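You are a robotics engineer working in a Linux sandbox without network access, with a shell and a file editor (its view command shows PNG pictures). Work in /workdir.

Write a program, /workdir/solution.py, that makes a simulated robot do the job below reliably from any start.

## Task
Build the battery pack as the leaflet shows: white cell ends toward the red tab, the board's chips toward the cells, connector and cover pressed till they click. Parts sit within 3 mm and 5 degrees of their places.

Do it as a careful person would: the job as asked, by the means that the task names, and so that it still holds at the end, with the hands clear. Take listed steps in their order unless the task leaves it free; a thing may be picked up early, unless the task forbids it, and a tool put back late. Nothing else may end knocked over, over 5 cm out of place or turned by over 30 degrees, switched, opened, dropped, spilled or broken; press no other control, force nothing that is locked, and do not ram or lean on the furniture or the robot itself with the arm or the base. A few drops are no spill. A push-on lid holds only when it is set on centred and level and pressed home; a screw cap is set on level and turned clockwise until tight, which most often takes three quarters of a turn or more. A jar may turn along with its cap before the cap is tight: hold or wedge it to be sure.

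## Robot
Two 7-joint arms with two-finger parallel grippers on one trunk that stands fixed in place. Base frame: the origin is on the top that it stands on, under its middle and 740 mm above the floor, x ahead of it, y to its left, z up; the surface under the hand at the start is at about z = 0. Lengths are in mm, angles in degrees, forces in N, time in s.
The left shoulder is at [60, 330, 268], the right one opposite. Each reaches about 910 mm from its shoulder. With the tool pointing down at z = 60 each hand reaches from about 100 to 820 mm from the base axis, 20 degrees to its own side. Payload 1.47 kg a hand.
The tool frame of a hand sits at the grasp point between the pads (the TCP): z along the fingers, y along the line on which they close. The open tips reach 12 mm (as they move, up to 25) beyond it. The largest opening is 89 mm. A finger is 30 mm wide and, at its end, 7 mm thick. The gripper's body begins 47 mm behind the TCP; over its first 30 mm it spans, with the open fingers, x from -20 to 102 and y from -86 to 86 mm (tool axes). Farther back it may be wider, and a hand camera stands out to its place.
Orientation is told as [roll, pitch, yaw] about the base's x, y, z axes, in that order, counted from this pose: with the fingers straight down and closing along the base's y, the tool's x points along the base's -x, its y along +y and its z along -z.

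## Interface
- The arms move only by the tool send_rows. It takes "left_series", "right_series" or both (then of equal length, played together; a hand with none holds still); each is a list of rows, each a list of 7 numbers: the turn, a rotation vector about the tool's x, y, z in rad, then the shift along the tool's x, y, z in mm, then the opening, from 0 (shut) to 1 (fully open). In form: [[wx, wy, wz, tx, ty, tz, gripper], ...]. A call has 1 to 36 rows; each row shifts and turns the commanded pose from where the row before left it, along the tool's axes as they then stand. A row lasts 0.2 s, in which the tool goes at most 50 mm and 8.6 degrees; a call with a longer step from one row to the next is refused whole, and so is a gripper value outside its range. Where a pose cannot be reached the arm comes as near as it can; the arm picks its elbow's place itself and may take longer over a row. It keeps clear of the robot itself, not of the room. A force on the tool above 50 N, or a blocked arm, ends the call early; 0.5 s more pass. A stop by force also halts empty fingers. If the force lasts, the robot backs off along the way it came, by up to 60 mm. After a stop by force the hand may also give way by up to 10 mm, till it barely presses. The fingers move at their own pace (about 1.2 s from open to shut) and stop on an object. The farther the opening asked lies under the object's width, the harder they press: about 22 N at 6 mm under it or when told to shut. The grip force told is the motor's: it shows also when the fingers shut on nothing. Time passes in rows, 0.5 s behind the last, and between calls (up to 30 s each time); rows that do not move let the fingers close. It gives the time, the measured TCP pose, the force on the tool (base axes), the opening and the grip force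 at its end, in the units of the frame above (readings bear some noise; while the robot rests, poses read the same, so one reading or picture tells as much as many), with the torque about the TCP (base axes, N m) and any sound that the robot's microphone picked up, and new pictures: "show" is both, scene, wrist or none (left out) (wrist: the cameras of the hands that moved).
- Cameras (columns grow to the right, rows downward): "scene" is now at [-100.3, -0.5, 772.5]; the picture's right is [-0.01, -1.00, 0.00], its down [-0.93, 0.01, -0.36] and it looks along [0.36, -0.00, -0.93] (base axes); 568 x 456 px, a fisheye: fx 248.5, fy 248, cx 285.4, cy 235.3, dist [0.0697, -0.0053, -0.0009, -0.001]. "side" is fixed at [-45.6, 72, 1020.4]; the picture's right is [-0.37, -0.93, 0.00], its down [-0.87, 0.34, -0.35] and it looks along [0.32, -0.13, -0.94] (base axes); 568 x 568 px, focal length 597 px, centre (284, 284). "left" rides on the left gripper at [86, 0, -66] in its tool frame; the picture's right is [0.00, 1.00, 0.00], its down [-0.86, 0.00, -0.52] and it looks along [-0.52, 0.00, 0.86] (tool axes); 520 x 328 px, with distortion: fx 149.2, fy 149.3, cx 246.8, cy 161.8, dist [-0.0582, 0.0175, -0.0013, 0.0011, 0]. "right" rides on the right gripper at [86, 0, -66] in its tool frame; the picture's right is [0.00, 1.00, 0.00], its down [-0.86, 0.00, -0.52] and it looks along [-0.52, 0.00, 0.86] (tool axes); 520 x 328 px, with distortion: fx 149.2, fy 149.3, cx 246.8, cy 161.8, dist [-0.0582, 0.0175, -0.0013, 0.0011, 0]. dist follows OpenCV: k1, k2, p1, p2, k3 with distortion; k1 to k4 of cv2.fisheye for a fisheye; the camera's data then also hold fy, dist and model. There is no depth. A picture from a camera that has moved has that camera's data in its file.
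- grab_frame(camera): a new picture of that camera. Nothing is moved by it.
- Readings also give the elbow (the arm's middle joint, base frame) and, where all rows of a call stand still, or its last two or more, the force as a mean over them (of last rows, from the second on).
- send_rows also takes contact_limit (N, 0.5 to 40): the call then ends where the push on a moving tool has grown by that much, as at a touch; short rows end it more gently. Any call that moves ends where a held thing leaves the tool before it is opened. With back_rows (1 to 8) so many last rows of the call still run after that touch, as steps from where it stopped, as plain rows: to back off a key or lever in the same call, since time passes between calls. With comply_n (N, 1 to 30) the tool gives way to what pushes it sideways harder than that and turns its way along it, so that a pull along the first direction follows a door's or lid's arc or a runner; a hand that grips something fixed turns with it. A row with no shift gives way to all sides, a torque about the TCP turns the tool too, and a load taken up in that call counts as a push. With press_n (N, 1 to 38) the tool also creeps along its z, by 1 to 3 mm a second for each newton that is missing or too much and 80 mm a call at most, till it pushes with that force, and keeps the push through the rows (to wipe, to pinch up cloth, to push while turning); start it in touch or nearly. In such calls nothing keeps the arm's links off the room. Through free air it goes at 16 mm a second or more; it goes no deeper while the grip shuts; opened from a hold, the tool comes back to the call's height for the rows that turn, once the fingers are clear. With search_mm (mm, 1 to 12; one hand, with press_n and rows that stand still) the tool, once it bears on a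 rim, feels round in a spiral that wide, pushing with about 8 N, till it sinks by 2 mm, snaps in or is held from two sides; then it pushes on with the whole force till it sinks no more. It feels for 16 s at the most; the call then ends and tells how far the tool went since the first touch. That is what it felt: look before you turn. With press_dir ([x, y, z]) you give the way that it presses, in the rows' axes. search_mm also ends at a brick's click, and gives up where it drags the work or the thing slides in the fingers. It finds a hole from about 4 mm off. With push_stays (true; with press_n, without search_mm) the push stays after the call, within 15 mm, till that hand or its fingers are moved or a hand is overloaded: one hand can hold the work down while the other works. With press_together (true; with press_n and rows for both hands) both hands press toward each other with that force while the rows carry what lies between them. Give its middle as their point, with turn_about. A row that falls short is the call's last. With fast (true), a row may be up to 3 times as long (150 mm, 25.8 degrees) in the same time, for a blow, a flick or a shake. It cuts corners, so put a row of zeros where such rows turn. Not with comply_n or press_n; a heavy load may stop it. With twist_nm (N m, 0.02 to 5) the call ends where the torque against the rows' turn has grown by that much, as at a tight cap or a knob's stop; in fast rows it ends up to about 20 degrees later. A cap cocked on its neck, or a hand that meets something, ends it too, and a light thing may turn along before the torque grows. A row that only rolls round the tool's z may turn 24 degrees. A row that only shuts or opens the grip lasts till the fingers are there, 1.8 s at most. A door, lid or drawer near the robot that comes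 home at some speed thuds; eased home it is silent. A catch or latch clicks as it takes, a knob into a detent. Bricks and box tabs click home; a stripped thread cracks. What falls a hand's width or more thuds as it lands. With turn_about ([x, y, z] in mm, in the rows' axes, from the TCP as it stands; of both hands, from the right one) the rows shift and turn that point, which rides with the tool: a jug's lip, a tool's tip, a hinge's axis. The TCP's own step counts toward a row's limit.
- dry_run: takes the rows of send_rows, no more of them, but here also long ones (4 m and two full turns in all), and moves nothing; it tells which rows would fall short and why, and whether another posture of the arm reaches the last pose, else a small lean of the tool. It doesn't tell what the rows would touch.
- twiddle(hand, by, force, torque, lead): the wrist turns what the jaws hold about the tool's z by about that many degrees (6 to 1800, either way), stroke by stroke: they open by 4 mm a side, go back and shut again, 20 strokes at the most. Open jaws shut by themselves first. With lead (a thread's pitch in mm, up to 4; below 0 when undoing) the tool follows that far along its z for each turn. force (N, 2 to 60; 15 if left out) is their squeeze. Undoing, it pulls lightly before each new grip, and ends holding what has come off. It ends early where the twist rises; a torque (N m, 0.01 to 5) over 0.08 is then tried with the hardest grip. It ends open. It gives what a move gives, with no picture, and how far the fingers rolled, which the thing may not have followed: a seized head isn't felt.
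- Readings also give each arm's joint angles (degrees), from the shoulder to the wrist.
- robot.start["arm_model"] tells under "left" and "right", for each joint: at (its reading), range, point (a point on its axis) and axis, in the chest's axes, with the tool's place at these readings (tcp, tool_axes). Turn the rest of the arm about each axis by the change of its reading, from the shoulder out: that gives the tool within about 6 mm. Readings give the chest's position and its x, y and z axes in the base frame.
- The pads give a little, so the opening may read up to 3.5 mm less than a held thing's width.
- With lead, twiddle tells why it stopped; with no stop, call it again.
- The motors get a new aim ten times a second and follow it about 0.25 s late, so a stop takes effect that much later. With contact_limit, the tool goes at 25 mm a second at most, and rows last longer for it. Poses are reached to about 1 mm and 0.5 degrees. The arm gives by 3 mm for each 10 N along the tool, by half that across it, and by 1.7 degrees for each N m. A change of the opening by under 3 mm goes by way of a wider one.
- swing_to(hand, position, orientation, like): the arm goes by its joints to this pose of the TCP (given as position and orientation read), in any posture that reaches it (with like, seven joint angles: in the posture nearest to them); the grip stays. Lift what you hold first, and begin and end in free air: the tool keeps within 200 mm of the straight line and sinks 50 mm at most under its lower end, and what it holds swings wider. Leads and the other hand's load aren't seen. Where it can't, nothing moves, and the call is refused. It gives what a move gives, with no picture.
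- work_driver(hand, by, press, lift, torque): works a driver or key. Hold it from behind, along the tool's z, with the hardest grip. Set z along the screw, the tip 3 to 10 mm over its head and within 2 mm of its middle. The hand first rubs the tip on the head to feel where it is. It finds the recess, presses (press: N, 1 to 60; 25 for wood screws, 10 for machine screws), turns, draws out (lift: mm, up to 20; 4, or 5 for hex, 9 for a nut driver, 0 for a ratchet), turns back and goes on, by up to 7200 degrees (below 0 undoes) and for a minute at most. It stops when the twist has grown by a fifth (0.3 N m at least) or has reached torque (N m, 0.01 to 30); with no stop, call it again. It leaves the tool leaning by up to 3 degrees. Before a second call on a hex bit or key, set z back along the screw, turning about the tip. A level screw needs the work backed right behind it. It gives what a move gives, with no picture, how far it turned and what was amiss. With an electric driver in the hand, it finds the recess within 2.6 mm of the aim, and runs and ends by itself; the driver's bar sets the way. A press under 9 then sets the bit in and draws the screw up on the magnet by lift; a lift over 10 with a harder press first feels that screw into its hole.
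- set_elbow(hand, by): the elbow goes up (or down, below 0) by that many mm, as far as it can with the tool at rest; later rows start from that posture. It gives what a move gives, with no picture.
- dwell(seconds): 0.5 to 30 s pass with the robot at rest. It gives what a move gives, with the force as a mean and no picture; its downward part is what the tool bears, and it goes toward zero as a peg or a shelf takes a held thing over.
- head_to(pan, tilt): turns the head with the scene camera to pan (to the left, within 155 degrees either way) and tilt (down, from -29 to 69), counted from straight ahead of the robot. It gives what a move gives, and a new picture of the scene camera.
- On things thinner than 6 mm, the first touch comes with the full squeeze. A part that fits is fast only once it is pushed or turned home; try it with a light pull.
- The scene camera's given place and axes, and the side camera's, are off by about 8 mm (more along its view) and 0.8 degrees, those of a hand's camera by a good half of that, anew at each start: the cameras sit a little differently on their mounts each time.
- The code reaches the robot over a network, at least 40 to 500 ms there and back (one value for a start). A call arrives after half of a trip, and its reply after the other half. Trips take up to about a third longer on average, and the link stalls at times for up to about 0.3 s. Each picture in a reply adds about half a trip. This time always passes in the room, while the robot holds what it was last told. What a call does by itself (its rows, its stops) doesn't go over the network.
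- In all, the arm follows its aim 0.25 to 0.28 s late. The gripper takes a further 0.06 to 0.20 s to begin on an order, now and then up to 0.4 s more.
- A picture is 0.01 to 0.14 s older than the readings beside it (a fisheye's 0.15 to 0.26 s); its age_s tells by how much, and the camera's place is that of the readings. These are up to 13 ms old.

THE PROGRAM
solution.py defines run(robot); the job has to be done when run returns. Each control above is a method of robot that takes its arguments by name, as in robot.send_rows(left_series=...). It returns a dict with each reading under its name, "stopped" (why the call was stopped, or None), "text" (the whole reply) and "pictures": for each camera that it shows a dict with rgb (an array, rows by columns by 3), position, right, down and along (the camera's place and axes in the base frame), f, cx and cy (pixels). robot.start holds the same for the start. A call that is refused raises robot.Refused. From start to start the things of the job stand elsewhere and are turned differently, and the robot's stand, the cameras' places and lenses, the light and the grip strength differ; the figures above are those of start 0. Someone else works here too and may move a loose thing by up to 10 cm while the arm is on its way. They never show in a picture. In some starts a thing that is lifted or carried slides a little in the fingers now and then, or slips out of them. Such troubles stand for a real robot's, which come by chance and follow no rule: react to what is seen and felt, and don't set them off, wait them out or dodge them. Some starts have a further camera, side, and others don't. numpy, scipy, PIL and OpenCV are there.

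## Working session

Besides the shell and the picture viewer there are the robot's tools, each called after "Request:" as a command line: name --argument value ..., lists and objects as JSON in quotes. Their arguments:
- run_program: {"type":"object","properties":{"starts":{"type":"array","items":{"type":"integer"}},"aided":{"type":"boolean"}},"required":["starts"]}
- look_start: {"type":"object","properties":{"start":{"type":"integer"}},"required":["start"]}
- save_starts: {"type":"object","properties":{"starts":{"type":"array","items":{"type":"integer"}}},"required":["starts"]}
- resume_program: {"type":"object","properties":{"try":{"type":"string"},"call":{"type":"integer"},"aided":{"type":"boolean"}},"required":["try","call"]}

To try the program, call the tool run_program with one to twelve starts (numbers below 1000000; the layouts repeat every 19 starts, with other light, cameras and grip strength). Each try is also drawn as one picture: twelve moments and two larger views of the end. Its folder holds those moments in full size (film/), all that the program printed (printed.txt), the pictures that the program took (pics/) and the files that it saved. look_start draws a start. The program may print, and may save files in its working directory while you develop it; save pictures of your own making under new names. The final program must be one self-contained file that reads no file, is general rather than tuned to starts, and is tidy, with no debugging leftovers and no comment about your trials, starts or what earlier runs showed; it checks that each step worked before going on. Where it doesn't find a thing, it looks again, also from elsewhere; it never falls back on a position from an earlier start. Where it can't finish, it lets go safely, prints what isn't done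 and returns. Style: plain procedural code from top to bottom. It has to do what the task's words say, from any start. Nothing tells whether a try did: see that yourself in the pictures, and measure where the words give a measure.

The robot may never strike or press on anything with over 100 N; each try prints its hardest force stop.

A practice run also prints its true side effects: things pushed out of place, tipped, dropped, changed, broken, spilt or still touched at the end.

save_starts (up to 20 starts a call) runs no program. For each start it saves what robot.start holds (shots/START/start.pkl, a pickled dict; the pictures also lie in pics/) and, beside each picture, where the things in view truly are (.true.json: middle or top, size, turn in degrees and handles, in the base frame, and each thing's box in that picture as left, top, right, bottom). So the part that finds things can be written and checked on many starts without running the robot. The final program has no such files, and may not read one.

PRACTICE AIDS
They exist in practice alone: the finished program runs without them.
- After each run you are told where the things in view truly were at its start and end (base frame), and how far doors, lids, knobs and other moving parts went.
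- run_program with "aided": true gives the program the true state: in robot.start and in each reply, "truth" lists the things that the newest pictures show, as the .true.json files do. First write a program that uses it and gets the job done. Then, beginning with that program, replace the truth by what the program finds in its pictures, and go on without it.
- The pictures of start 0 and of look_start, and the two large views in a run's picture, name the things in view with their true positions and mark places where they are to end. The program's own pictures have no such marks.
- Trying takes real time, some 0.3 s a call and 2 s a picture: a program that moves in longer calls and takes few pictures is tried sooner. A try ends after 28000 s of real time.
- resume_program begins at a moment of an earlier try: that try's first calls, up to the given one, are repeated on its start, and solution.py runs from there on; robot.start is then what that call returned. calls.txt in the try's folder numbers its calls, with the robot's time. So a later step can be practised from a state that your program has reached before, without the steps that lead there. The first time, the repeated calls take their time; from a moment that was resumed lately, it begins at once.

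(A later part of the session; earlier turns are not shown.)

```bash
cd /workdir/dev; wc -l src/*.py; cat src/a_core.py src/b_move.py
```

```text
  345 src/a_core.py
  177 src/b_move.py
  361 src/c_see.py
  191 src/d_plan.py
  585 src/e_job.py
 1659 total
"""Build the battery pack: four contact plates, the board, six cells, the connector, the cover.

Lengths are in mm and angles in degrees. A pose is a 4 x 4 matrix in the base frame.
"""
import contextlib
import itertools
import math

import cv2
import numpy as np
from scipy.ndimage import gaussian_filter1d, map_coordinates
from scipy.optimize import least_squares
from scipy.sparse.csgraph import dijkstra
from scipy.spatial import ConvexHull
from scipy.spatial.transform import Rotation

# ---------------------------------------------------------------- what is known beforehand

HANDS = ('right', 'left')
OTHER = {'left': 'right', 'right': 'left'}
SIDE = {'left': 1, 'right': -1}

# A thing's frame lies in its middle, with x along its length and z up; the leaflet's lies in its foot.
# A flat part lies on its broad side; of a stray one it is not known how it lies.
SIZE = {'leaflet': (193, 420, 0), 'shell': (234.4, 51.4, 12), 'cover': (240, 56, 19), 'holder': (170, 115, 4),
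        'rack': (180, 140, 4), 'plate': (40, 3, 18), 'board': (110, 2, 18), 'cell': (65, 18, 18),
        'connector': (36, 10, 16), 'flat plate': (40, 18, 3), 'flat board': (110, 18, 2),
        'flat connector': (36, 16, 10), 'stray plate': (40, 18, 18), 'stray board': (110, 18, 18),
        'stray connector': (36, 16, 16)}
FIXTURES = ('leaflet', 'shell', 'cover', 'holder', 'rack')
LOOSE = ('shell', 'cover', 'holder', 'rack', 'cell', 'connector')

# How things look from above: patches (colours, weight, x, y, length, breadth), and the colours and weight of a rim.
LOOKS = {
    'leaflet': ([('pale dark green red', 1, 60, 0, 120, 420), ('pale', 0.5, 6, 0, 12, 420),
                 ('table dark green', 0.7, -8, 0, 16, 420), ('table', 0.4, 30, 235, 60, 40),
                 ('table', 0.4, 30, -235, 60, 40)], ('table', 0)),
    'shell': ([('dark green navy', 1, 0, 0, 234, 51), ('red', 0.25, 126, 0, 14, 28),
               ('dark pale', 0.15, 60, 36, 41, 21)], ('table', 0.5)),
    'cover': ([('dark', 0.4, 90, 0, 60, 56), ('dark', 0.4, -90, 0, 60, 56), ('pale', 0.4, 0, 0, 100, 32),
               ('pale dark', 0.1, 0, 0, 240, 56)], ('table', 0.4)),
    'holder': ([('pale', 1, 0, 0, 170, 115), ('navy dark table', 0.25, 0, 40, 110, 8)], ('table', 0.7)),
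    'rack': ([('pale green', 1, 0, 0, 180, 140)], ('table', 0.7)),
    'cell': ([('green', 1, -6, 0, 53, 15), ('pale', 0.25, 26.5, 0, 12, 15)], ('table pale dark', 0.3)),
    'connector': ([('pale dark', 1, 0, 0, 36, 10)], ('table', 1)),
    'flat connector': ([('pale dark', 1, 0, 0, 36, 16)], ('table', 1)),
    'stray connector': ([('pale', 1, 0, 0, 32, 10)], ('table dark green navy', 1)),
    'plate': ([('pale', 1, 0, 0, 40, 3)], ('table', 1)),
    'flat plate': ([('pale', 1, 0, 0, 40, 18)], ('table', 1)),
    'stray plate': ([('pale', 0.7, 0, 0, 36, 3), ('pale', 0.3, 0, 0, 40, 18)], ('table dark green navy', 1)),
    'board': ([('violet', 1, 0, 0, 110, 2)], ('other', 1)),
    'flat board': ([('violet', 1, 0, 0, 110, 18)], ('other', 1)),
    'stray board': ([('violet', 0.7, 0, 0, 106, 3), ('violet', 0.3, 0, 0, 110, 18)], ('other', 1))}

# The things against which a part that fell on them still shows.
SHOWS_ON = {'cell': ('shell', 'cover', 'holder', 'rack'), 'stray board': ('shell', 'cover', 'holder', 'rack', 'cell'),
            'stray plate': ('shell', 'cover', 'cell'), 'stray connector': ('shell', 'cover', 'cell')}

# What looks pale on these: the cover's label, a cell's cap and the shell's tab, each with its middle and size.
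PALE = {'cover': ((0, 0, 9), (110, 40, 1)), 'cell': ((26, 0, 0), (13, 18, 18)), 'shell': ((128, 0, -5), (22, 36, 2))}

# A standing plate's sides mirror the table; only its top shows, this far over its middle.
SHOWN = {'plate': 9}

# The mix of red, green and blue that rises outward across a part's outline, and the colours beyond it.
EDGES = {'cell': ((1, -2, 1), 'table navy pale dark'), 'board': ((0, 1, -1), 'other')}

# How a part is held: the jaws' angle to its y axis, the TCP's height over its middle, the opening before and after.
GRIP = {'plate': (0, 23, 16, 8), 'board': (0, 23, 16, 8), 'cell': (90, 18, 78, 72), 'connector': (0, 25, 26, 14),
        'cover': (0, 18.5, 72, 70), 'shell': (0, 18.5, 76, 64)}

# How a part that fell is pinched with the fingers' corners: the jaws' angle to its y axis, and the place along it.
PINCH = {'plate': (90, 0), 'board': (0, 48), 'connector': (90, 0)}
NUDGES = ((0, 0), (0, 1), (0, -1), (1.3, 0), (-1.3, 0), (2.6, 0), (-2.6, 0), (1.5, 1), (-1.5, -1), (1.5, -1), (-1.5, 1),
          (0, 2), (0, -2), (4, 0), (-4, 0))
LEANS = {'plate': (0, 10, -10, 20, -20), 'board': (0, 10, -10), 'cell': (0, 15, -15, 30, -30)}

# The leaflet's steps: the part, its middle in the shell's frame (x toward the red tab) and the ways it may point.
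SEATS = ([('plate', (x, -2, 6), (90, -90)) for x in (-111, -37, 37, 111)] + [('board', (0, 21.8, 6), (0,))]
         + [('cell', (x, y, 6), (0,)) for x in (-74, 0, 74) for y in (8.5, -12.5)]
         + [('connector', (60, 39.3, 5), (0, 180)), ('cover', (0, 0, 9.5), (0, 180))])

# The holder's slots, likewise.
SLOTS = [('plate', (x, -25, 11), 90) for x in (-60, -20, 20, 60)] + [('board', (0, 40, 11), 0)]

# The right arm; the left one is its mirror image. Spheres are (link, x, y, z, radius).
SHOULDER = np.array([60., -330., 268.])
UPPER_ARM, FOREARM, WRIST_OFFSET, TOOL_LENGTH = (52.5, 0, 293), (-77.5, 0, 342.5), 76, 247
JOINT_RANGE = np.array([[-165, -105, -165, 30, -165, 0, -162], [165, 108, 165, 174, 165, 168, 162]])
ARM_SPHERES = np.array(
    [(0, 0, y, 0, 55) for y in (-40, 40)] + [(0, 0, 0, z, 62) for z in (90, 180, 260)]
    + [(1, 0, y, 0, 58) for y in (-65, 0, 65)] + [(1, -70, y, 50, 52) for y in (-65, 0, 65)]
    + [(1, -77, 0, z, 48) for z in (130, 200, 270)] + [(2, 0, y, 0, 48) for y in (-42, 0, 42)]
    + [(3, 0, 0, z, 45) for z in (-255, -200, -150)], float)
MIRROR = np.diag([1., -1., 1., 1.])
DOWN = np.diag([-1., 1., -1., 1.])
PARKED = np.array([0., -25, 0, 95, 0, 110, 0])
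HOVER = 78
RANDOM = np.random.default_rng(1)

# ---------------------------------------------------------------- what is found out on the way

NOW = {}      # the robot, its last reply, the working hand, the clicks heard
AIM = {}      # for each hand, the pose last asked for
OPENING = {}  # for each hand, the opening last asked for
HELD = {}     # for each hand that holds something, the thing and its pose in the tool frame
LOST = {}     # for each kind, the thing that last got away, where it was last known
BARRED = []   # hands with postures that did not work
MOUNT = {}    # for each camera, its pose on what carries it
TINT = {}     # for each camera, the colour in which it sees the table
ROOM = {}     # the table's edges
THINGS = []   # what lies on the table, each with its kind and pose
LOAD = {}     # for the holder and the shell, the parts in it: (kind, middle, yaw)


# ---------------------------------------------------------------- poses

def shift(x=0., y=0., z=0.):
    pose = np.eye(4)
    pose[:3, 3] = x, y, z
    return pose


def turn(axis, degrees):
    """The turn about the x, y or z axis; an array of angles gives an array of poses."""
    angle = np.radians(degrees)
    i, j = {'x': (1, 2), 'y': (2, 0), 'z': (0, 1)}[axis]
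    pose = np.zeros(np.shape(angle) + (4, 4)) + np.eye(4)
    pose[..., i, i] = pose[..., j, j] = np.cos(angle)
    pose[..., j, i] = np.sin(angle)
    pose[..., i, j] = -np.sin(angle)
    return pose


def twist(vector, offset=(0, 0, 0)):
    """The pose made of a rotation vector in degrees and an offset."""
    pose = shift(*offset)
    pose[:3, :3] = Rotation.from_rotvec(vector, degrees=True).as_matrix()
    return pose


def level(x, y, z, yaw):
    return shift(x, y, z) @ turn('z', yaw)


def inverse(pose):
    return np.linalg.inv(pose)


def apply(pose, points):
    return np.asarray(points, float) @ pose[:3, :3].T + pose[:3, 3]


def heading(vector):
    return math.degrees(math.atan2(vector[1], vector[0]))


def wrap(degrees):
    return (degrees + 180) % 360 - 180


def turn_between(first, second):
    """The rotation vector in degrees, about the first pose's axes, that leads to the second."""
    return Rotation.from_matrix(first[:3, :3].T @ second[:3, :3]).as_rotvec(degrees=True)


def apart(first, second):
    return float(np.linalg.norm(first[:3, 3] - second[:3, 3]))


def at_height(pose, z):
    return shift(z=z - pose[2, 3]) @ pose


# ---------------------------------------------------------------- the arms' geometry

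def links(hand, postures):
    """The poses of upper arm, forearm, wrist and tool for an array of postures."""
    q = np.atleast_2d(postures).T
    upper = shift(*SHOULDER) @ turn('z', q[0]) @ turn('y', q[1]) @ turn('z', q[2])
    fore = upper @ shift(*UPPER_ARM) @ turn('y', q[3])
    wrist = fore @ shift(*FOREARM) @ turn('z', q[4]) @ turn('y', q[5])
    tool = wrist @ shift(-WRIST_OFFSET, 0, TOOL_LENGTH) @ turn('z', q[6] + 180)
    frames = np.stack([upper, fore, wrist, tool], 1)
    return MIRROR @ frames @ MIRROR if hand == 'left' else frames


def postures_for(hand, pose, rolls=None):
    """The postures that reach a pose: four for each angle of the last joint, NaN where there is none."""
    pose = shift(*-SHOULDER) @ (MIRROR @ pose @ MIRROR if hand == 'left' else pose)
    flange = pose[:3, 3] - TOOL_LENGTH * pose[:3, 2]
    if rolls is None:
        rolls = wrap(np.arange(0, 360, 6) - heading(pose[:3, :3].T @ (flange * [1, 1, 0])))
    wrist = (pose @ turn('z', -rolls - 180))[:, :3, :3]
    centre = flange + WRIST_OFFSET * wrist[:, :, 0]
    upper, fore = np.linalg.norm(UPPER_ARM), np.linalg.norm(FOREARM)
    bent = math.atan2(UPPER_ARM[0], UPPER_ARM[2]) - math.atan2(FOREARM[0], FOREARM[2])
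    found = []
    with np.errstate(invalid='ignore', divide='ignore'):
        elbow = np.degrees(np.arccos((np.sum(centre ** 2, 1) - upper ** 2 - fore ** 2) / (2 * upper * fore)) + bent)
        unbend = turn('y', -elbow)[:, :3, :3]
        local = unbend @ UPPER_ARM + FOREARM
        hinge = wrist[:, :, 1]
        radial = centre - hinge * np.sum(centre * hinge, 1)[:, None]
        length = np.linalg.norm(radial, axis=1)[:, None]
        cosine = local[:, 2:] / length
        for bend, lean in itertools.product((1, -1), (1, -1)):
            along = (cosine * radial + bend * np.sqrt(1 - cosine ** 2) * np.cross(hinge, radial)) / length
            across = (centre - local[:, 2:] * along) / local[:, :1]
            forearm = np.stack([across, np.cross(along, across), along], 2)
            a, b = forearm @ unbend, forearm.transpose(0, 2, 1) @ wrist
            q = np.degrees([np.arctan2(lean * a[:, 1, 2], lean * a[:, 0, 2]), lean * np.arccos(a[:, 2, 2]),
                            np.arctan2(lean * a[:, 2, 1], -lean * a[:, 2, 0]), np.radians(elbow),
                            np.arctan2(-b[:, 0, 1], b[:, 1, 1]), np.arctan2(-b[:, 2, 0], b[:, 2, 2]),
                            np.radians(rolls)])
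            found.append(q.T)
    return np.vstack(found)


def in_range(postures):
    return np.all((postures >= JOINT_RANGE[0]) & (postures <= JOINT_RANGE[1]), -1)


def tip_reach(opening):
    """How far the fingertips lie beyond the TCP."""
    return float(np.interp(opening, (0, 13, 27, 44, 67, 89), (24.4, 25.1, 25.2, 23.6, 19.7, 12.3)))


def hand_spheres(opening):
    """The fingers, the gripper's body and the camera as spheres (x, y, z, radius) in the tool frame."""
    tip, half = tip_reach(opening), opening / 2
    spheres = [(x, side * (half + y), tip - z, 1.5) for side in (1, -1) for x in (-13.5, -7, 0, 7, 13.5)
               for y, z in ((1.5, 1.5), (5.5, 1.5), (1.5, 6), (6, 10), (11, 22))]
    spheres += [(x, side * (half + 12), tip - 42, 10) for side in (1, -1) for x in (-7, 7)]
    spheres += [(0, side * (half / 1.5 + 36), -62, 20) for side in (1, -1)]
    spheres += [(0, y, -105, 38) for y in (-22, 22)] + [(80, y, -72, 25) for y in (-20, 20)] + [(50, 0, -100, 28)]
    return np.array(spheres, float)


def box_spheres(size):
    """Small spheres along the edges of a box."""
    x, y, z = np.array(size) / 2
    return np.array([(a, b, c, 0.5) for a in np.linspace(-x, x, int(x / 10) + 2) for b in (-y, y) for c in (-z, z)])


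def box_gap(points, pose, size):
    beyond = np.abs((points - pose[:3, 3]) @ pose[:3, :3]) - np.array(size) / 2
    return np.linalg.norm(np.maximum(beyond, 0), axis=-1) + np.minimum(beyond.max(-1), 0)


def of_kind(kind):
    return [thing for thing in THINGS if thing['kind'] == kind]


def part_of(thing):
    """A thing's kind, however it lies."""
    return thing['kind'].split()[-1]


def boxes_of(thing):
    """The boxes (pose, size) that a thing fills, with what is in it."""
    kind, pose = thing['kind'], thing['pose']
    boxes = [(pose, SIZE[kind])]
    if kind == 'leaflet':
        leaning = pose @ turn('y', 27)
        boxes = [(leaning @ shift(1, 0, 149), (2, 420, 298)), (leaning @ shift(1, 0, 200), (2, 470, 240)),
                 (pose @ shift(100, 0, 0), (186, 416, 1))]
    if kind == 'shell':
        boxes += [(pose @ shift(60, 36.2, -2.2), (41.4, 21, 7.6)), (pose @ shift(125.5, 0, -5), (17, 30, 2))]
    if kind == 'holder':
        boxes += [(pose @ level(x, y, 5, yaw), np.add(SIZE[part], (6, 6, -12))) for part, (x, y, _), yaw in SLOTS]
    return boxes + [(pose @ level(*middle, yaw), SIZE[part]) for part, middle, yaw in LOAD.get(kind, ())]


def table_gap(points, radii, skip=()):
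    """The gap between spheres and the table with all that lies on it."""
    gap = points[..., 2].copy()
    low = points[..., 2] - radii < 70
    near, least = points[low], gap[low]
    for thing in THINGS:
        if thing['kind'] != 'leaflet' and not any(thing is other for other in skip):
            for pose, size in boxes_of(thing):
                least = np.minimum(least, box_gap(near, pose, size))
    gap[low] = least
    return gap - radii


def room_gap(points, radii):
    """The gap between spheres and the walls and the leaflet, which may stand anywhere along the wall till found."""
    found = of_kind('leaflet')
    foot, half = (found[0]['pose'], SIZE['leaflet'][1] / 2) if found else (shift(ROOM['front'] - 225), 1000)
    depth, across, z = np.moveaxis(apply(inverse(foot), points), -1, 0)
    beyond = np.stack([0.454 * z - 0.891 * depth, np.abs(across) - half, z - 270], -1)
    leaflet = np.linalg.norm(np.maximum(beyond, 0), axis=-1) + np.minimum(beyond.max(-1), 0)
    return np.minimum(leaflet, np.minimum(points[..., 1] - ROOM['right'], ROOM['front'] - points[..., 0])) - radii


def body_gap(points, radii):
    """The gap between spheres and the arms' columns, the trunk, the head's mast and the foot."""
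    x, y, z = np.moveaxis(points, -1, 0)
    gaps = [np.hypot(np.hypot(x - SHOULDER[0], np.abs(y) + SHOULDER[1]), np.maximum(z - SHOULDER[2], 0)) - 72,
            np.hypot(x, y) - 32, np.hypot(x + z / 8, y) - np.interp(z, (400, 650), (25, 50)),
            np.hypot(np.maximum(np.hypot(x, y) - 50, 0), np.maximum(z - 15, 0))]
    return np.min(gaps, 0) - radii


def arm_spheres(hand, postures, opening, load=None):
    """The centres and radii of the spheres that stand for an arm, its hand and what it holds."""
    tool = hand_spheres(opening)
    if load is not None:
        edges = box_spheres(SIZE[load[0]['kind']])
        tool = np.vstack([tool, np.c_[apply(load[1], edges[:, :3]), edges[:, 3]]])
    spheres = np.vstack([ARM_SPHERES, np.c_[np.full(len(tool), 3), tool]])
    frames = links(hand, postures)[:, spheres[:, 0].astype(int)]
    return np.einsum('nkij,kj->nki', frames[..., :3, :3], spheres[:, 1:4]) + frames[..., :3, 3], spheres[:, 4]


def posture_of(hand):
    return np.array(NOW['reply'][hand + '_joint angles'], float)


def gaps_of(hand, postures, opening, load=None, other=None, skip=()):
    """For each posture, the least gaps to the room, to the robot itself and to the table's things."""
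    points, radii = arm_spheres(hand, postures, opening, load)
    body = body_gap(points[:, 11:], radii[11:]).min(1)
    others, sizes = arm_spheres(OTHER[hand], PARKED if other is None else other, OPENING[OTHER[hand]])
    distance = np.linalg.norm(points[:, radii > 9, None] - others[0, sizes > 9], axis=-1)
    body = np.minimum(body, (distance - radii[radii > 9, None] - sizes[sizes > 9]).min((1, 2)))
    return np.stack([room_gap(points, radii).min(1), body, table_gap(points, radii, skip).min(1)], 1)


def strain(hand, postures):
    """How awkward postures are: 0 for a plain one; more when swivelled, stretched, near a limit or barred."""
    spare = np.minimum(postures - JOINT_RANGE[0], JOINT_RANGE[1] - postures)
    tight = np.maximum((25, 25, 25, 15, 25, 25, 25) - spare, 0)
    swivel = np.abs(postures[:, 2]) + np.abs(postures[:, 4])
    straight = np.maximum(80 - postures[:, 3], 0) / 12
    barred = sum(12 * (np.abs(postures - posture).max(1) < 15) for side, posture in BARRED if side == hand)
    return swivel / 25 + np.sum(tight ** 2, 1) / 120 + straight + barred


def nearest_posture(hand, pose, like):
    postures = postures_for(hand, pose, like[6] + np.arange(-24, 25, 2.))
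    postures = postures[in_range(postures)]
    return postures[np.argmin(np.linalg.norm(postures - like, axis=1))] if len(postures) else None


# ---------------------------------------------------------------- moving

class Setback(Exception):
    """A step did not work; it may be tried again."""


class Failure(Exception):
    """The job cannot be finished."""


def call(control, **arguments):
    NOW['reply'] = getattr(NOW['robot'], control)(**arguments)
    heard = str(NOW['reply'].get('heard'))
    NOW['clicks'] += heard.count('snap') + heard.count('click') - heard.count('pop')
    return NOW['reply']


def tool(hand):
    pose = shift(*NOW['reply'][hand + '_position'])
    pose[:3, :3] = Rotation.from_euler('xyz', NOW['reply'][hand + '_orientation'], degrees=True).as_matrix()
    return pose @ DOWN


def width(hand):
    return NOW['reply'][hand + '_width']


def send(hand, steps, **options):
    gripper = min(1., (OPENING[hand] + 0.5) / 89) if OPENING[hand] else 0.
    reply = call('send_rows', **{hand + '_series': [[*map(float, step), gripper] for step in steps]}, **options)
    if reply['stopped']:
        AIM[hand] = tool(hand)
    return reply


def move(hand, pose, step=20, **options):
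    """Go straight to a pose. Tells whether the move ran to its end."""
    start, vector = AIM[hand], turn_between(AIM[hand], pose)
    count = min(max(1, math.ceil(apart(start, pose) / step), math.ceil(np.linalg.norm(vector) / 6)), 36)
    offset = (pose[:3, 3] - start[:3, 3]) / count
    steps = [(*np.radians(vector / count), *offset @ (start @ twist(vector * i / count))[:3, :3]) for i in range(count)]
    whole = not send(hand, steps, **options)['stopped'] and apart(tool(hand), pose) < 6
    AIM[hand] = pose if whole else tool(hand)
    return whole


def line_up(hand, pose):
    """Come down to a pose, making up for how far the arm lags sideways."""
    arrived = move(hand, shift(z=5) @ pose)
    if arrived:
        AIM[hand] = at_height(shift(*tool(hand)[:3, 3] - AIM[hand][:3, 3]) @ AIM[hand], AIM[hand][2, 3])
        arrived = move(hand, pose)
    check_held(hand)
    if not arrived:
        BARRED.append((hand, posture_of(hand)))
        raise Setback(f'the {hand} hand does not get down')


def set_opening(hand, opening):
    if opening != OPENING[hand]:
        OPENING[hand] = opening
        send(hand, np.zeros((1, 6)))


def rise(hand, height):
    """Go straight up, gently at first."""
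    if AIM[hand][2, 3] < height - 25:
        move(hand, shift(z=12) @ AIM[hand], step=5)
    if AIM[hand][2, 3] < height - 2:
        move(hand, at_height(AIM[hand], height))


def stops_between(hand, start, goal):
    """Postures that may serve on the way: raised ones, plain ones and a scatter of others."""
    stops = [start, goal]
    for posture, height in itertools.product((start, goal), (40, 130)):
        stops.append(nearest_posture(hand, shift(z=height) @ links(hand, posture)[0, 3], posture))
    for posture in np.linspace(start, goal, 3):
        place = links(hand, posture)[0, 3, :2, 3]
        bearing = heading((place[0] - SHOULDER[0], -SIDE[hand] * place[1] - SHOULDER[1]))
        stops += [np.array([bearing, lean, 0, 125, 0, 55 - lean, posture[6]]) for lean in (10, -15)]
    scatter = np.linspace(start, goal, 150) + RANDOM.normal((0, -10, 0, -15, 0, 0, 0), 22, (150, 7))
    return np.array([stop for stop in stops if stop is not None] + list(scatter[in_range(scatter)]))


def route(hand, goal, margin):
    """The shortest chain of postures that leads to the goal through free air, with a margin to the robot itself."""
    def gaps(postures):
        return gaps_of(hand, postures, OPENING[hand], HELD.get(hand), posture_of(OTHER[hand]))

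    def clear(postures):
        away = np.abs(postures[:, None] - ends).max(-1)[..., None]
        return np.all(gaps(postures) >= np.minimum((25, margin, 14), (end_gaps - 3 + away / 4).min(1)), 1)

    ends = np.array([posture_of(hand), goal])
    end_gaps = gaps(ends)
    if end_gaps[1].min() < -3:
        return []
    stops = stops_between(hand, *ends)
    stops = stops[clear(stops)]
    poses = links(hand, stops)[:, 3]
    spans = np.abs(stops[:, None] - stops).max(-1) + 30 + 100 * (1 + poses[:, 2, 2])
    checked = set()
    for _ in range(500):
        before = dijkstra(spans, indices=0, return_predecessors=True)[1]
        if before[1] < 0:
            break
        chain = [1]
        while chain[0]:
            chain.insert(0, before[chain[0]])
        for a, b in zip(chain, chain[1:]):
            leg = np.linspace(stops[a], stops[b], int(np.abs(stops[a] - stops[b]).max() / 4) + 3)
            if (a, b) not in checked and not np.all(clear(leg)):
                spans[a, b] = spans[b, a] = 0
                break
            checked.add((a, b))
        else:
            return stops[chain]
    return []


def swing(hand, start, goal):
    """Turn the joints evenly to a posture; in parts, and a short one straight, where one swing will not do."""
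    poses = links(hand, np.linspace(start, goal, 11))[:, 3]
    path, pose = poses[:, :3, 3], poses[-1]
    stray = np.linalg.norm(path - np.linspace(path[0], path[-1], 11), axis=1).max()
    if stray < 150 and path[:, 2].min() > min(path[0, 2], path[-1, 2]) - 35:
        angles = Rotation.from_matrix((pose @ DOWN)[:3, :3]).as_euler('xyz', degrees=True)
        with contextlib.suppress(NOW['robot'].Refused):
            reply = call('swing_to', hand=hand, position=pose[:3, 3].tolist(), orientation=angles.tolist(),
                         like=goal.tolist())
            AIM[hand] = tool(hand) if reply['stopped'] else pose
            return not reply['stopped']
    if np.abs(goal - start).max() < 16:
        return apart(AIM[hand], pose) < 45 and move(hand, pose)
    return swing(hand, start, (start + goal) / 2) and swing(hand, (start + goal) / 2, goal)


def breadth(thing, pose):
    """How wide a thing is between the jaws, if it has this pose in the tool frame."""
    return np.abs(pose[1, :3]) @ SIZE[thing['kind']]


def check_held(hand):
    """Make sure that what the hand should hold is still there."""
    if hand in HELD and width(hand) < max(breadth(*HELD[hand]) - 6, 0.7):
        thing, pose = HELD.pop(hand)
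        LOST[part_of(thing)] = {**thing, 'pose': tool(hand) @ pose}
        raise Setback(f'the {part_of(thing)} slipped from the hand')


def travel(hand, goal):
    """Take the arm to a posture by a way that is clear."""
    for margin in (36, 24, 10):
        chain = route(hand, goal, margin) if np.abs(posture_of(hand) - goal).max() > 1 else [goal]
        arrived = len(chain) and all(swing(hand, *leg) for leg in zip(chain, chain[1:]))
        check_held(hand)
        if arrived:
            return
        if len(chain):
            break
    BARRED.append((hand, goal))
    raise Setback(f'the {hand} arm finds no way')


def park(hand):
    if np.abs(posture_of(hand) - PARKED)[:6].max() > 5:
        rise(hand, HOVER)
        travel(hand, np.r_[PARKED[:6], np.clip(posture_of(hand)[6], -120, 120)])


def use(hand):
    """Make this the working hand, with the other one out of its way."""
    park(OTHER[hand])
    NOW['hand'] = hand
```

```bash
cd /workdir/dev; cat src/c_see.py
```

```text
# ---------------------------------------------------------------- pictures

def project(view, points):
    """The column and row at which points are seen."""
    x, y, z = np.moveaxis(apply(inverse(view['pose']), points), -1, 0)
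    lens, radius = view['lens'], np.hypot(x, y) + 1e-9
    k = lens['dist']
    if lens['model'] == 'fisheye':
        angle = np.arctan2(radius, z)
        x, y = np.array([x, y]) * angle * np.polyval([*k[::-1], 1], angle ** 2) / radius
    else:
        x, y = np.array([x, y]) / np.maximum(z, radius / 3)
        square = x * x + y * y
        scale = np.polyval([k[4], k[1], k[0], 1], square) + 2 * (k[2] * y + k[3] * x)
        x, y = x * scale + k[3] * square, y * scale + k[2] * square
    return np.stack([lens['f'] * x + lens['cx'], lens['fy'] * y + lens['cy']], -1)


def sample(view, image, points):
    """The values of an image at the places where points are seen."""
    pixels = project(view, points)
    return map_coordinates(image, [pixels[..., 1], pixels[..., 0]], order=1, mode='nearest')


def hidden(view, points, boxes=()):
    """Whether lines of sight miss the picture or the table, or meet the robot or one of the boxes."""
    eye, pixels = view['pose'][:3, 3], project(view, points)
    rays = (points - eye) / np.linalg.norm(points - eye, axis=-1, keepdims=True) + 1e-9
    ground = eye[:2] - rays[..., :2] * eye[2] / np.minimum(rays[..., 2:], -1e-3)
    out = np.any((pixels < 3) | (pixels > np.array(view['rgb'].shape[1::-1]) - 4), -1)
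    out |= np.any((ground < (ROOM['back'], ROOM['right'])) | (ground > (ROOM['front'], ROOM['left'])), -1)
    for *centre, radius in view['spheres']:
        out |= rays @ (centre - eye) > math.sqrt(max(np.sum((centre - eye) ** 2) - radius ** 2, 0))
    for pose, size in [*view['boxes'], *boxes]:
        local, start = rays @ pose[:3, :3], (pose[:3, 3] - eye) @ pose[:3, :3]
        half = np.sign(local) * np.array(size) / 2
        out |= np.maximum(((start - half) / local).max(-1), 0) < ((start + half) / local).min(-1)
    return out


def table_grid(xs, ys, z=0.):
    return np.stack(np.broadcast_arrays(np.array(xs)[:, None], np.array(ys), z), -1).astype(float)


def ramp(values, low, high):
    return np.clip((values - low) / (high - low), 0, 1)


def colour_layers(view):
    """For each colour, how sure it is that a pixel has it. Colours are judged against that of the table.

    Violet stands apart from the rest: it is what tells the board from the table even where it gleams.
    """
    red, green, blue = np.moveaxis(np.log(cv2.GaussianBlur(view['rgb'], (0, 0), 0.6) + 8), -1, 0)
    tints = np.array([blue - red, green - (red + blue) / 2, (red + green + blue) / 3])
    points = table_grid(range(-50, 500, 15), range(-500, 500, 15))
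    points = points[~hidden(view, points)]
    if len(points) > 150:
        values = np.array([sample(view, tint, points) for tint in tints])
        TINT[view['camera']] = np.median(values[:, values[0] > np.percentile(values[0], 75) - 0.2], 1)
    blueness, greenness, light = tints - TINT[view['camera']][:, None, None]
    layers = {'green': ramp(greenness, 0.12, 0.28), 'red': ramp(-blueness, 0.7, 1.0) * ramp(-greenness, 0.1, 0.25),
              'navy': ramp(blueness, 0.15, 0.35) * ramp(-light, 0.2, 0.5)}
    rest = np.clip(1 - sum(layers.values()), 0, 1)
    grey = rest * np.maximum(ramp(-blueness, 0.15, 0.3), ramp(-light, 1.0, 1.3))
    layers.update(table=rest - grey, pale=grey * ramp(light, -0.6, -0.25), dark=grey * ramp(-light, 0.25, 0.6))
    violet = ramp(blueness / 2 - greenness, 0.03, 0.07)
    return {**layers, 'violet': violet, 'other': 1 - violet}


def view_of(camera, picture):
    """A picture with what is needed to measure in it: the camera's pose, what blocks its sight, the colours."""
    spheres = [(SHOULDER[0], side * SHOULDER[1], z, 70) for side in (1, -1) for z in range(0, 280, 45)]
    spheres += [(x, side * SHOULDER[1], z, radius) for side in (1, -1) for x, z, radius in ((-15, 20, 35), (60, 300, 90))]
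    spheres += [(-z / 8, 0, z, 62 if z < 150 else 45) for z in range(0, 400, 50)]
    boxes = []
    for hand in HANDS:
        centres, radii = arm_spheres(hand, posture_of(hand), width(hand))
        count = len(ARM_SPHERES) - 3 if hand == camera else len(radii)
        spheres += [(*centre, radius + 8) for centre, radius in zip(centres[0, :count], radii) if radius > 9]
        tip, half = tip_reach(width(hand)), width(hand) / 2
        boxes += [(tool(hand) @ shift(0, side * (half + y), tip - z), size) for side in (1, -1)
                  for y, z, size in ((5, 20, (34, 14, 44)), (14, 45, (36, 32, 40)), (28, 66, (46, 60, 40)))]
        boxes += [(tool(hand) @ shift(0, 0, -100), (80, 170, 108))]
        if hand in HELD:
            boxes += [(tool(hand) @ HELD[hand][1], np.add(SIZE[HELD[hand][0]['kind']], 5))]
    given = shift(*picture['position'])
    given[:3, :3] = Rotation.from_matrix(np.array([picture['right'], picture['down'], picture['along']]).T).as_matrix()
    carrier = tool(camera) if camera in HANDS else given
    MOUNT.setdefault(camera, inverse(carrier) @ given)
    view = {'camera': camera, 'carrier': carrier, 'pose': carrier @ MOUNT[camera], 'lens': picture,
            'rgb': picture['rgb'].astype(np.float32), 'spheres': np.array(spheres), 'boxes': boxes}
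    view['layers'] = colour_layers(view)
    return view


# ---------------------------------------------------------------- finding things roughly, by their colours

def layer(view, names):
    return sum(view['layers'][name] for name in names.split())


def stencil(patches, yaw, offsets):
    """The weights that each patch of a pattern, and the rim around them all, gives to a map of the table."""
    points, step = table_grid(offsets, offsets), offsets[1] - offsets[0]
    gaps = [box_gap(points, turn('z', yaw) @ shift(x, y), (length, breadth, 999))
            for _, _, x, y, length, breadth in patches]
    areas = [np.clip(0.5 - gap / step, 0, 1) for gap in gaps] + [np.abs(np.min(gaps, 0) - 10) < 5]
    return [(area / area.sum()).astype(np.float32) for area in areas]


def matches(view, kind, centre, radius, boxes):
    """Where a picture's colours fit the look of a kind of thing, the best place first.

    Each match has a score from -1 to 1, a pose, and whether the picture tells which way round the thing lies.
    """
    patches, rim = LOOKS[kind]
    extent = max(math.hypot(abs(x) + length / 2, abs(y) + breadth / 2) for *_, x, y, length, breadth in patches)
    step = 4 if kind in FIXTURES else 2
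    reach = int((extent + 15) / step)
    offsets = np.arange(-reach, reach + 1) * step
    ends = np.clip(np.add(centre, [[-radius], [radius]]), (ROOM['back'], ROOM['right']), (ROOM['front'], ROOM['left']))
    points = table_grid(*(np.arange(low + offsets[0], high + offsets[-1] + 1, step) for low, high in ends.T),
                        SIZE[kind][2] / 2 + SHOWN.get(kind, 0))
    seen = ~hidden(view, points, boxes) / sum(weight for _, weight, *_ in [*patches, rim])
    maps = [(weight * (2 * sample(view, layer(view, names), points) - 1) * seen).astype(np.float32)
            for names, weight, *_ in [*patches, rim]]
    yaws = np.arange(-8, 9, 4) if kind == 'leaflet' else np.arange(0, 360, 4 if extent > 50 else 12)
    scores = np.array([sum(cv2.matchTemplate(colour, area, cv2.TM_CCORR)
                           for colour, area in zip(maps, stencil(patches, yaw, offsets))) for yaw in yaws])
    best, places, found = scores.max(0), points[reach:-reach, reach:-reach], []
    while best.max() > 0.3 and len(found) < (8 if kind == 'cell' else 3):
        i, j = np.unravel_index(np.argmax(best), best.shape)
        k = np.argmax(scores[:, i, j])
        pose = level(*places[i, j, :2], SIZE[kind][2] / 2, yaws[k])
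        found.append((best[i, j], pose, best[i, j] > scores[k - len(yaws) // 2, i, j] + 0.06))
        best[box_gap(places, pose, SIZE[kind]) < 5] = -1
    return found


# ---------------------------------------------------------------- placing things exactly, by their outlines

def box_corners(pose, size):
    return apply(pose, np.array(list(itertools.product((-0.5, 0.5), repeat=3))) * size)


def outline(eye, corners):
    """Points on the outline of a convex solid as it is seen from an eye, and the outward directions there."""
    hull = ConvexHull(np.vstack([corners, eye]))
    points, normals = [np.zeros((0, 3))], [np.zeros((0, 3))]
    for face, normal in zip(hull.simplices, hull.equations[:, :3]):
        ends = corners[face[face < len(corners)]]
        if len(ends) == 2:
            points.append(np.linspace(*ends, max(int(math.dist(*ends) / 1.5), 3) + 2)[1:-1])
            normals.append(np.tile(normal, (len(points[-1]), 1)))
    return np.vstack(points), np.vstack(normals)


def sleeve_outline(eye, pose):
    """The same for the green sleeve of a cell: its two flanks and the near halves of its two rims."""
    _, y, z = apply(inverse(pose), eye)
    around = np.r_[np.repeat((-1, 1), 30), np.tile(np.linspace(-0.6, 0.6, 12), 2)]
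    angles = math.atan2(z, y) + around * math.acos(min(9 / math.hypot(y, z), 1))
    along = np.r_[np.tile(np.linspace(-30, 18, 30), 2), np.repeat((-32.5, 20.5), 12)]
    radial = np.c_[0 * angles, np.cos(angles), np.sin(angles)]
    points, normals = apply(pose, 9 * radial + np.outer(along, (1, 0, 0))), radial @ pose[:3, :3].T
    rims = np.cross(np.cross(np.outer(along[60:], pose[:3, 0]), normals[60:]), points[60:] - eye)
    normals[60:] = rims / np.linalg.norm(rims, axis=1, keepdims=True)
    return points, normals


def edge_marks(view, thing, reach, boxes):
    """Points of a thing's outline, each with the plane through the camera in which the picture shows it.

    The planes are scaled so that a point's distance from its plane comes out in pixels; NaN where no edge shows.
    """
    pose, eye, cell = thing['pose'], view['pose'][:3, 3], thing['kind'] == 'cell'
    own, points, normals = boxes_of(thing), [], []
    if thing['kind'] in SHOWN:
        own = [(pose @ shift(z=SHOWN[thing['kind']]), (*SIZE[thing['kind']][:2], 0.1))]
    for i, box in enumerate(own[:2 if thing['kind'] == 'shell' else 1]):
        point, normal = sleeve_outline(eye, pose) if cell else outline(eye, box_corners(*box))
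        free = ~hidden(view, point, [(at, np.add(size, 3)) for at, size in own[:i] + own[i + 1:]] + boxes)
        points, normals = points + list(point[free]), normals + list(normal[free])
    if len(points) < 10:
        return np.zeros((0, 3)), np.zeros((0, 3))
    points, normals = np.array(points), np.array(normals)
    pixel = 1 / np.linalg.norm(project(view, points + normals) - project(view, points), axis=1)[:, None]
    reach = np.maximum(reach / pixel, 1.5)
    offsets = np.arange(-int(reach.max()) - 3, int(reach.max()) + 3.1, 0.25)
    line = points[:, None] + (offsets * pixel)[..., None] * normals[:, None]
    mix, beyond = EDGES.get(part_of(thing), ((-1, 0, 1), 'table navy'))
    shade = gaussian_filter1d(sample(view, view['rgb'] @ mix, line), 2, order=1)
    behind = sample(view, layer(view, beyond), line)
    change = np.roll(behind, -9, 1) - np.roll(behind, 9, 1)
    peaks = (shade > np.roll(shade, 1, 1)) & (shade >= np.roll(shade, -1, 1)) & (change > 0.25) & (abs(offsets) < reach)
    row, best = np.arange(len(points)), np.argmax(peaks * shade, 1).clip(1, len(offsets) - 2)
    before, peak, after = (shade[row, best + i] for i in (-1, 0, 1))
    offset = offsets[best] + 0.125 * (before - after) / np.minimum(before - 2 * peak + after, -1e-9)
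    offset[~peaks[row, best]] = np.nan
    rays = points - eye
    planes = normals / pixel - offset[:, None] * rays / np.sum(rays ** 2, 1)[:, None]
    return apply(inverse(pose), points), planes @ view['pose'][:3, :3]


def fit(views, thing, reaches, calibrate=False):
    """Shift and turn a thing on the table till its outline fits the pictures; the camera's mount, too, if asked.

    Tells for each picture the share of the outline that fits, and how many points hold the less certain direction.
    """
    def errors(change):
        change = np.r_[change, np.zeros(10 - len(change))]
        pose, mount = thing['pose'] @ level(*change[:2], 0, change[2]), twist(change[3:6], change[6:9])
        return [np.sum(apply(inverse(view['pose'] @ mount) @ pose, points) * planes, 1) + change[9]
                for view, (points, planes) in zip(views, marks)]

    boxes = screens(thing['kind'])
    for reach in reaches:
        marks = [edge_marks(view, thing, reach, boxes) for view in views]
        shown = np.isfinite(np.concatenate(errors([])))
        if shown.sum() < 10:
            return [0] * len(views), 0
        change = least_squares(lambda change: np.r_[np.concatenate(errors(change))[shown], change / 10],
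                               np.zeros(10 if calibrate else 3), loss='cauchy', f_scale=0.25 + reach / 10).x
        fitting = [np.abs(error) < 0.8 for error in errors(change)]
        thing['pose'] = thing['pose'] @ level(*change[:2], 0, change[2])
        for view in views if calibrate else ():
            view['pose'] = view['pose'] @ twist(change[3:6], change[6:9])
    normals = np.vstack([planes[fits] @ view['pose'][:2, :3].T for view, (_, planes), fits in zip(views, marks, fitting)])
    normals /= np.linalg.norm(normals, axis=1, keepdims=True)
    return [(fits.sum() + 3) / (len(fits) + 3) for fits in fitting], np.linalg.eigvalsh(normals.T @ normals)[0]


# ---------------------------------------------------------------- keeping track of things

def forget(thing):
    THINGS[:] = [other for other in THINGS if other is not thing]


def screens(kind):
    """The boxes of what may hide a kind of thing or be mistaken for it; not of the things against which it shows."""
    boxes = []
    for thing in THINGS:
        own = boxes_of(thing) if thing['kind'] != kind else []
        if thing['kind'] in SHOWS_ON.get(kind, ()):
            own = [box for box in own if box[1] is SIZE[kind.split()[-1]]]
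            if thing['kind'] in PALE and kind in ('stray plate', 'stray connector'):
                own.append((thing['pose'] @ shift(*PALE[thing['kind']][0]), PALE[thing['kind']][1]))
        boxes += own
    return [(pose, np.add(size, 3)) for pose, size in boxes]


def laid_down(view, kind, pose):
    """Slide a sighting along the line of sight till it rests on what lies there."""
    eye, place = view['pose'][:3, 3], pose[:3, 3]
    tops = [SIZE[thing['kind']][2] for thing in THINGS if kind not in FIXTURES and thing['kind'] in FIXTURES
            and box_gap(place, thing['pose'], (*SIZE[thing['kind']][:2], 99)) < 0]
    height = max(tops, default=0) + SIZE[kind][2] / 2
    return shift(*(eye - place) * (height - place[2]) / (eye[2] - place[2])) @ pose


def track(views, thing, reaches=(8, 4, 1), least=0.5, firmness=2):
    """Fit a thing's outline near its known pose. Tells whether that worked; if not, the pose stays."""
    trial = dict(thing)
    shares, hold = fit(views, trial, reaches)
    if min(shares) < least or hold < firmness:
        return False
    thing.update(pose=trial['pose'], rough=views[0]['camera'] not in HANDS)
    return True


def cap_score(view, pose):
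    """How much the place of a cell's cap looks like one: pale, and lighter than what is beside it."""
    facing = pose @ turn('x', heading(apply(inverse(pose), view['pose'][:3, 3])[1:]) - 90)
    cap = apply(facing, table_grid((24, 27, 30), (-6, -3, 0, 3, 6), 8))
    beside = apply(facing, table_grid((24, 27, 30), (-12, 12)))
    light = np.log(view['rgb'].mean(-1) + 8)
    score = sample(view, light + 2 * layer(view, 'pale'), cap).mean() - sample(view, light, beside).mean()
    ground = sample(view, layer(view, 'pale'), apply(facing, table_grid((-15, 0, 10), (-14, 14)))).mean()
    return 1 + ground if hidden(view, cap).any() else score


def sightings(view, kind, centre, radius):
    """The things of a kind that a picture shows about a place, each with whether it could be placed exactly."""
    found, small = [], kind == 'connector'
    for score, pose, decided in matches(view, kind, centre, radius, screens(kind)):
        known = min(of_kind(kind), key=lambda thing: apart(thing['pose'], pose), default=None)
        if known and not decided and kind != 'cell' and known['pose'][:3, 0] @ pose[:3, 0] < 0:
            pose = pose @ turn('z', 180)
        thing = {'kind': kind, 'pose': laid_down(view, kind, pose), 'rough': True}
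        fitted = track([view], thing, (16, 8, 4, 1) if kind in FIXTURES else (8, 4, 1), 0.85 if small else 0.5)
        reverse = thing['pose'] @ level(-12, 0, 0, 180)
        if kind == 'cell' and cap_score(view, reverse) > cap_score(view, thing['pose']):
            thing['pose'] = reverse
        sure = fitted and score > 0.75 if small else fitted or score > 0.65
        if sure and not any(overlap(thing, other) for other, _ in found):
            found.append((thing, fitted))
        if found and kind != 'cell':
            break
    return found


def overlap(thing, other):
    return box_gap(other['pose'][:3, 3], thing['pose'], np.add(SIZE[thing['kind']], (0, 10, 99))) < 0


def notice(view, kind, centre, radius):
    """Bring what is known of a kind of thing in line with a picture. Returns the things that were placed exactly."""
    stale, exact = of_kind(kind), []
    if stale and kind != 'cell' and view['camera'] in HANDS:
        if track([view], stale[0], (32, 16, 8, 4, 1) if stale[0]['rough'] and kind in FIXTURES else (8, 4, 1), 0.75):
            return stale
    for sighting, fitted in sightings(view, kind, centre, radius):
        same = [thing for thing in stale if kind != 'cell' or overlap(sighting, thing)]
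        stale = [thing for thing in stale if not any(thing is other for other in same)]
        for twin in same[1:]:
            forget(twin)
        if not same:
            THINGS.append(sighting)
        elif fitted or same[0]['rough'] or not overlap(sighting, same[0]):
            same[0].update(sighting)
        exact += (same or [sighting])[:1] * fitted
    for thing in stale:
        points = apply(thing['pose'], np.linspace((-0.5, 0, 0), (0.5, 0, 0), 7) * SIZE[kind])
        if math.dist(thing['pose'][:2, 3], centre) < radius - 15 and not hidden(view, points, screens(kind)).any():
            forget(thing)
    return exact


def plates_on(view, holder):
    """Matches for a plate that fell on the holder: steel is a little bluer than the holder, or it gleams."""
    points = apply(holder['pose'], table_grid(range(-75, 76, 5), range(-45, 30, 5), 2))
    points = points[~hidden(view, points)]
    if len(points) < 100:
        return []
    red, green, blue = np.moveaxis(np.log(cv2.GaussianBlur(view['rgb'], (0, 0), 0.7) + 8), -1, 0)
    blueness, light = (tint - np.median(sample(view, tint, points)) for tint in (blue - red, green))
    steel = np.maximum(ramp(blueness, 0.004, 0.014), ramp(light, 0.15, 0.3))
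    inside = cv2.erode(layer(view, 'pale dark'), np.ones((5, 5)))
    layers = {**dict.fromkeys(view['layers'], 0 * steel), 'pale': steel * inside, 'table': 0.6 - (steel - 0.4) * inside}
    boxes = [(pose, np.add(size, 3)) for pose, size in boxes_of(holder)[1 + len(SLOTS):]]
    return matches({**view, 'layers': layers}, 'stray plate', holder['pose'][:2, 3], 100, boxes)


def marks_on(view, pose, length):
    """How strongly the brightness varies along a line."""
    line = apply(pose, table_grid(np.arange(-length / 2, length / 2, 0.5), (-1, 0, 1)))
    light = np.log(sample(view, view['rgb'].mean(-1), line).mean(1) + 8)
    return np.std(light - gaussian_filter1d(light, length / 4))


def measure_table(view):
    """Find the table's edges, erring inward; walls stand along the right one and the front one."""
    xs, ys = np.arange(-400, 1000, 4), np.arange(-1000, 1000, 4)
    points = table_grid(xs, ys)
    blue = (sample(view, layer(view, 'table'), points) > 0.5) & ~hidden(view, points)
    blue = cv2.morphologyEx(blue.astype(np.uint8), cv2.MORPH_OPEN, np.ones((9, 9), np.uint8))
    xs, ys = xs[blue.sum(1) > 25], ys[blue.sum(0) > 20]
    ROOM.update(back=xs[0] + 20, front=xs[-1] - 20, right=ys[0] + 20, left=ys[-1] - 20)
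```

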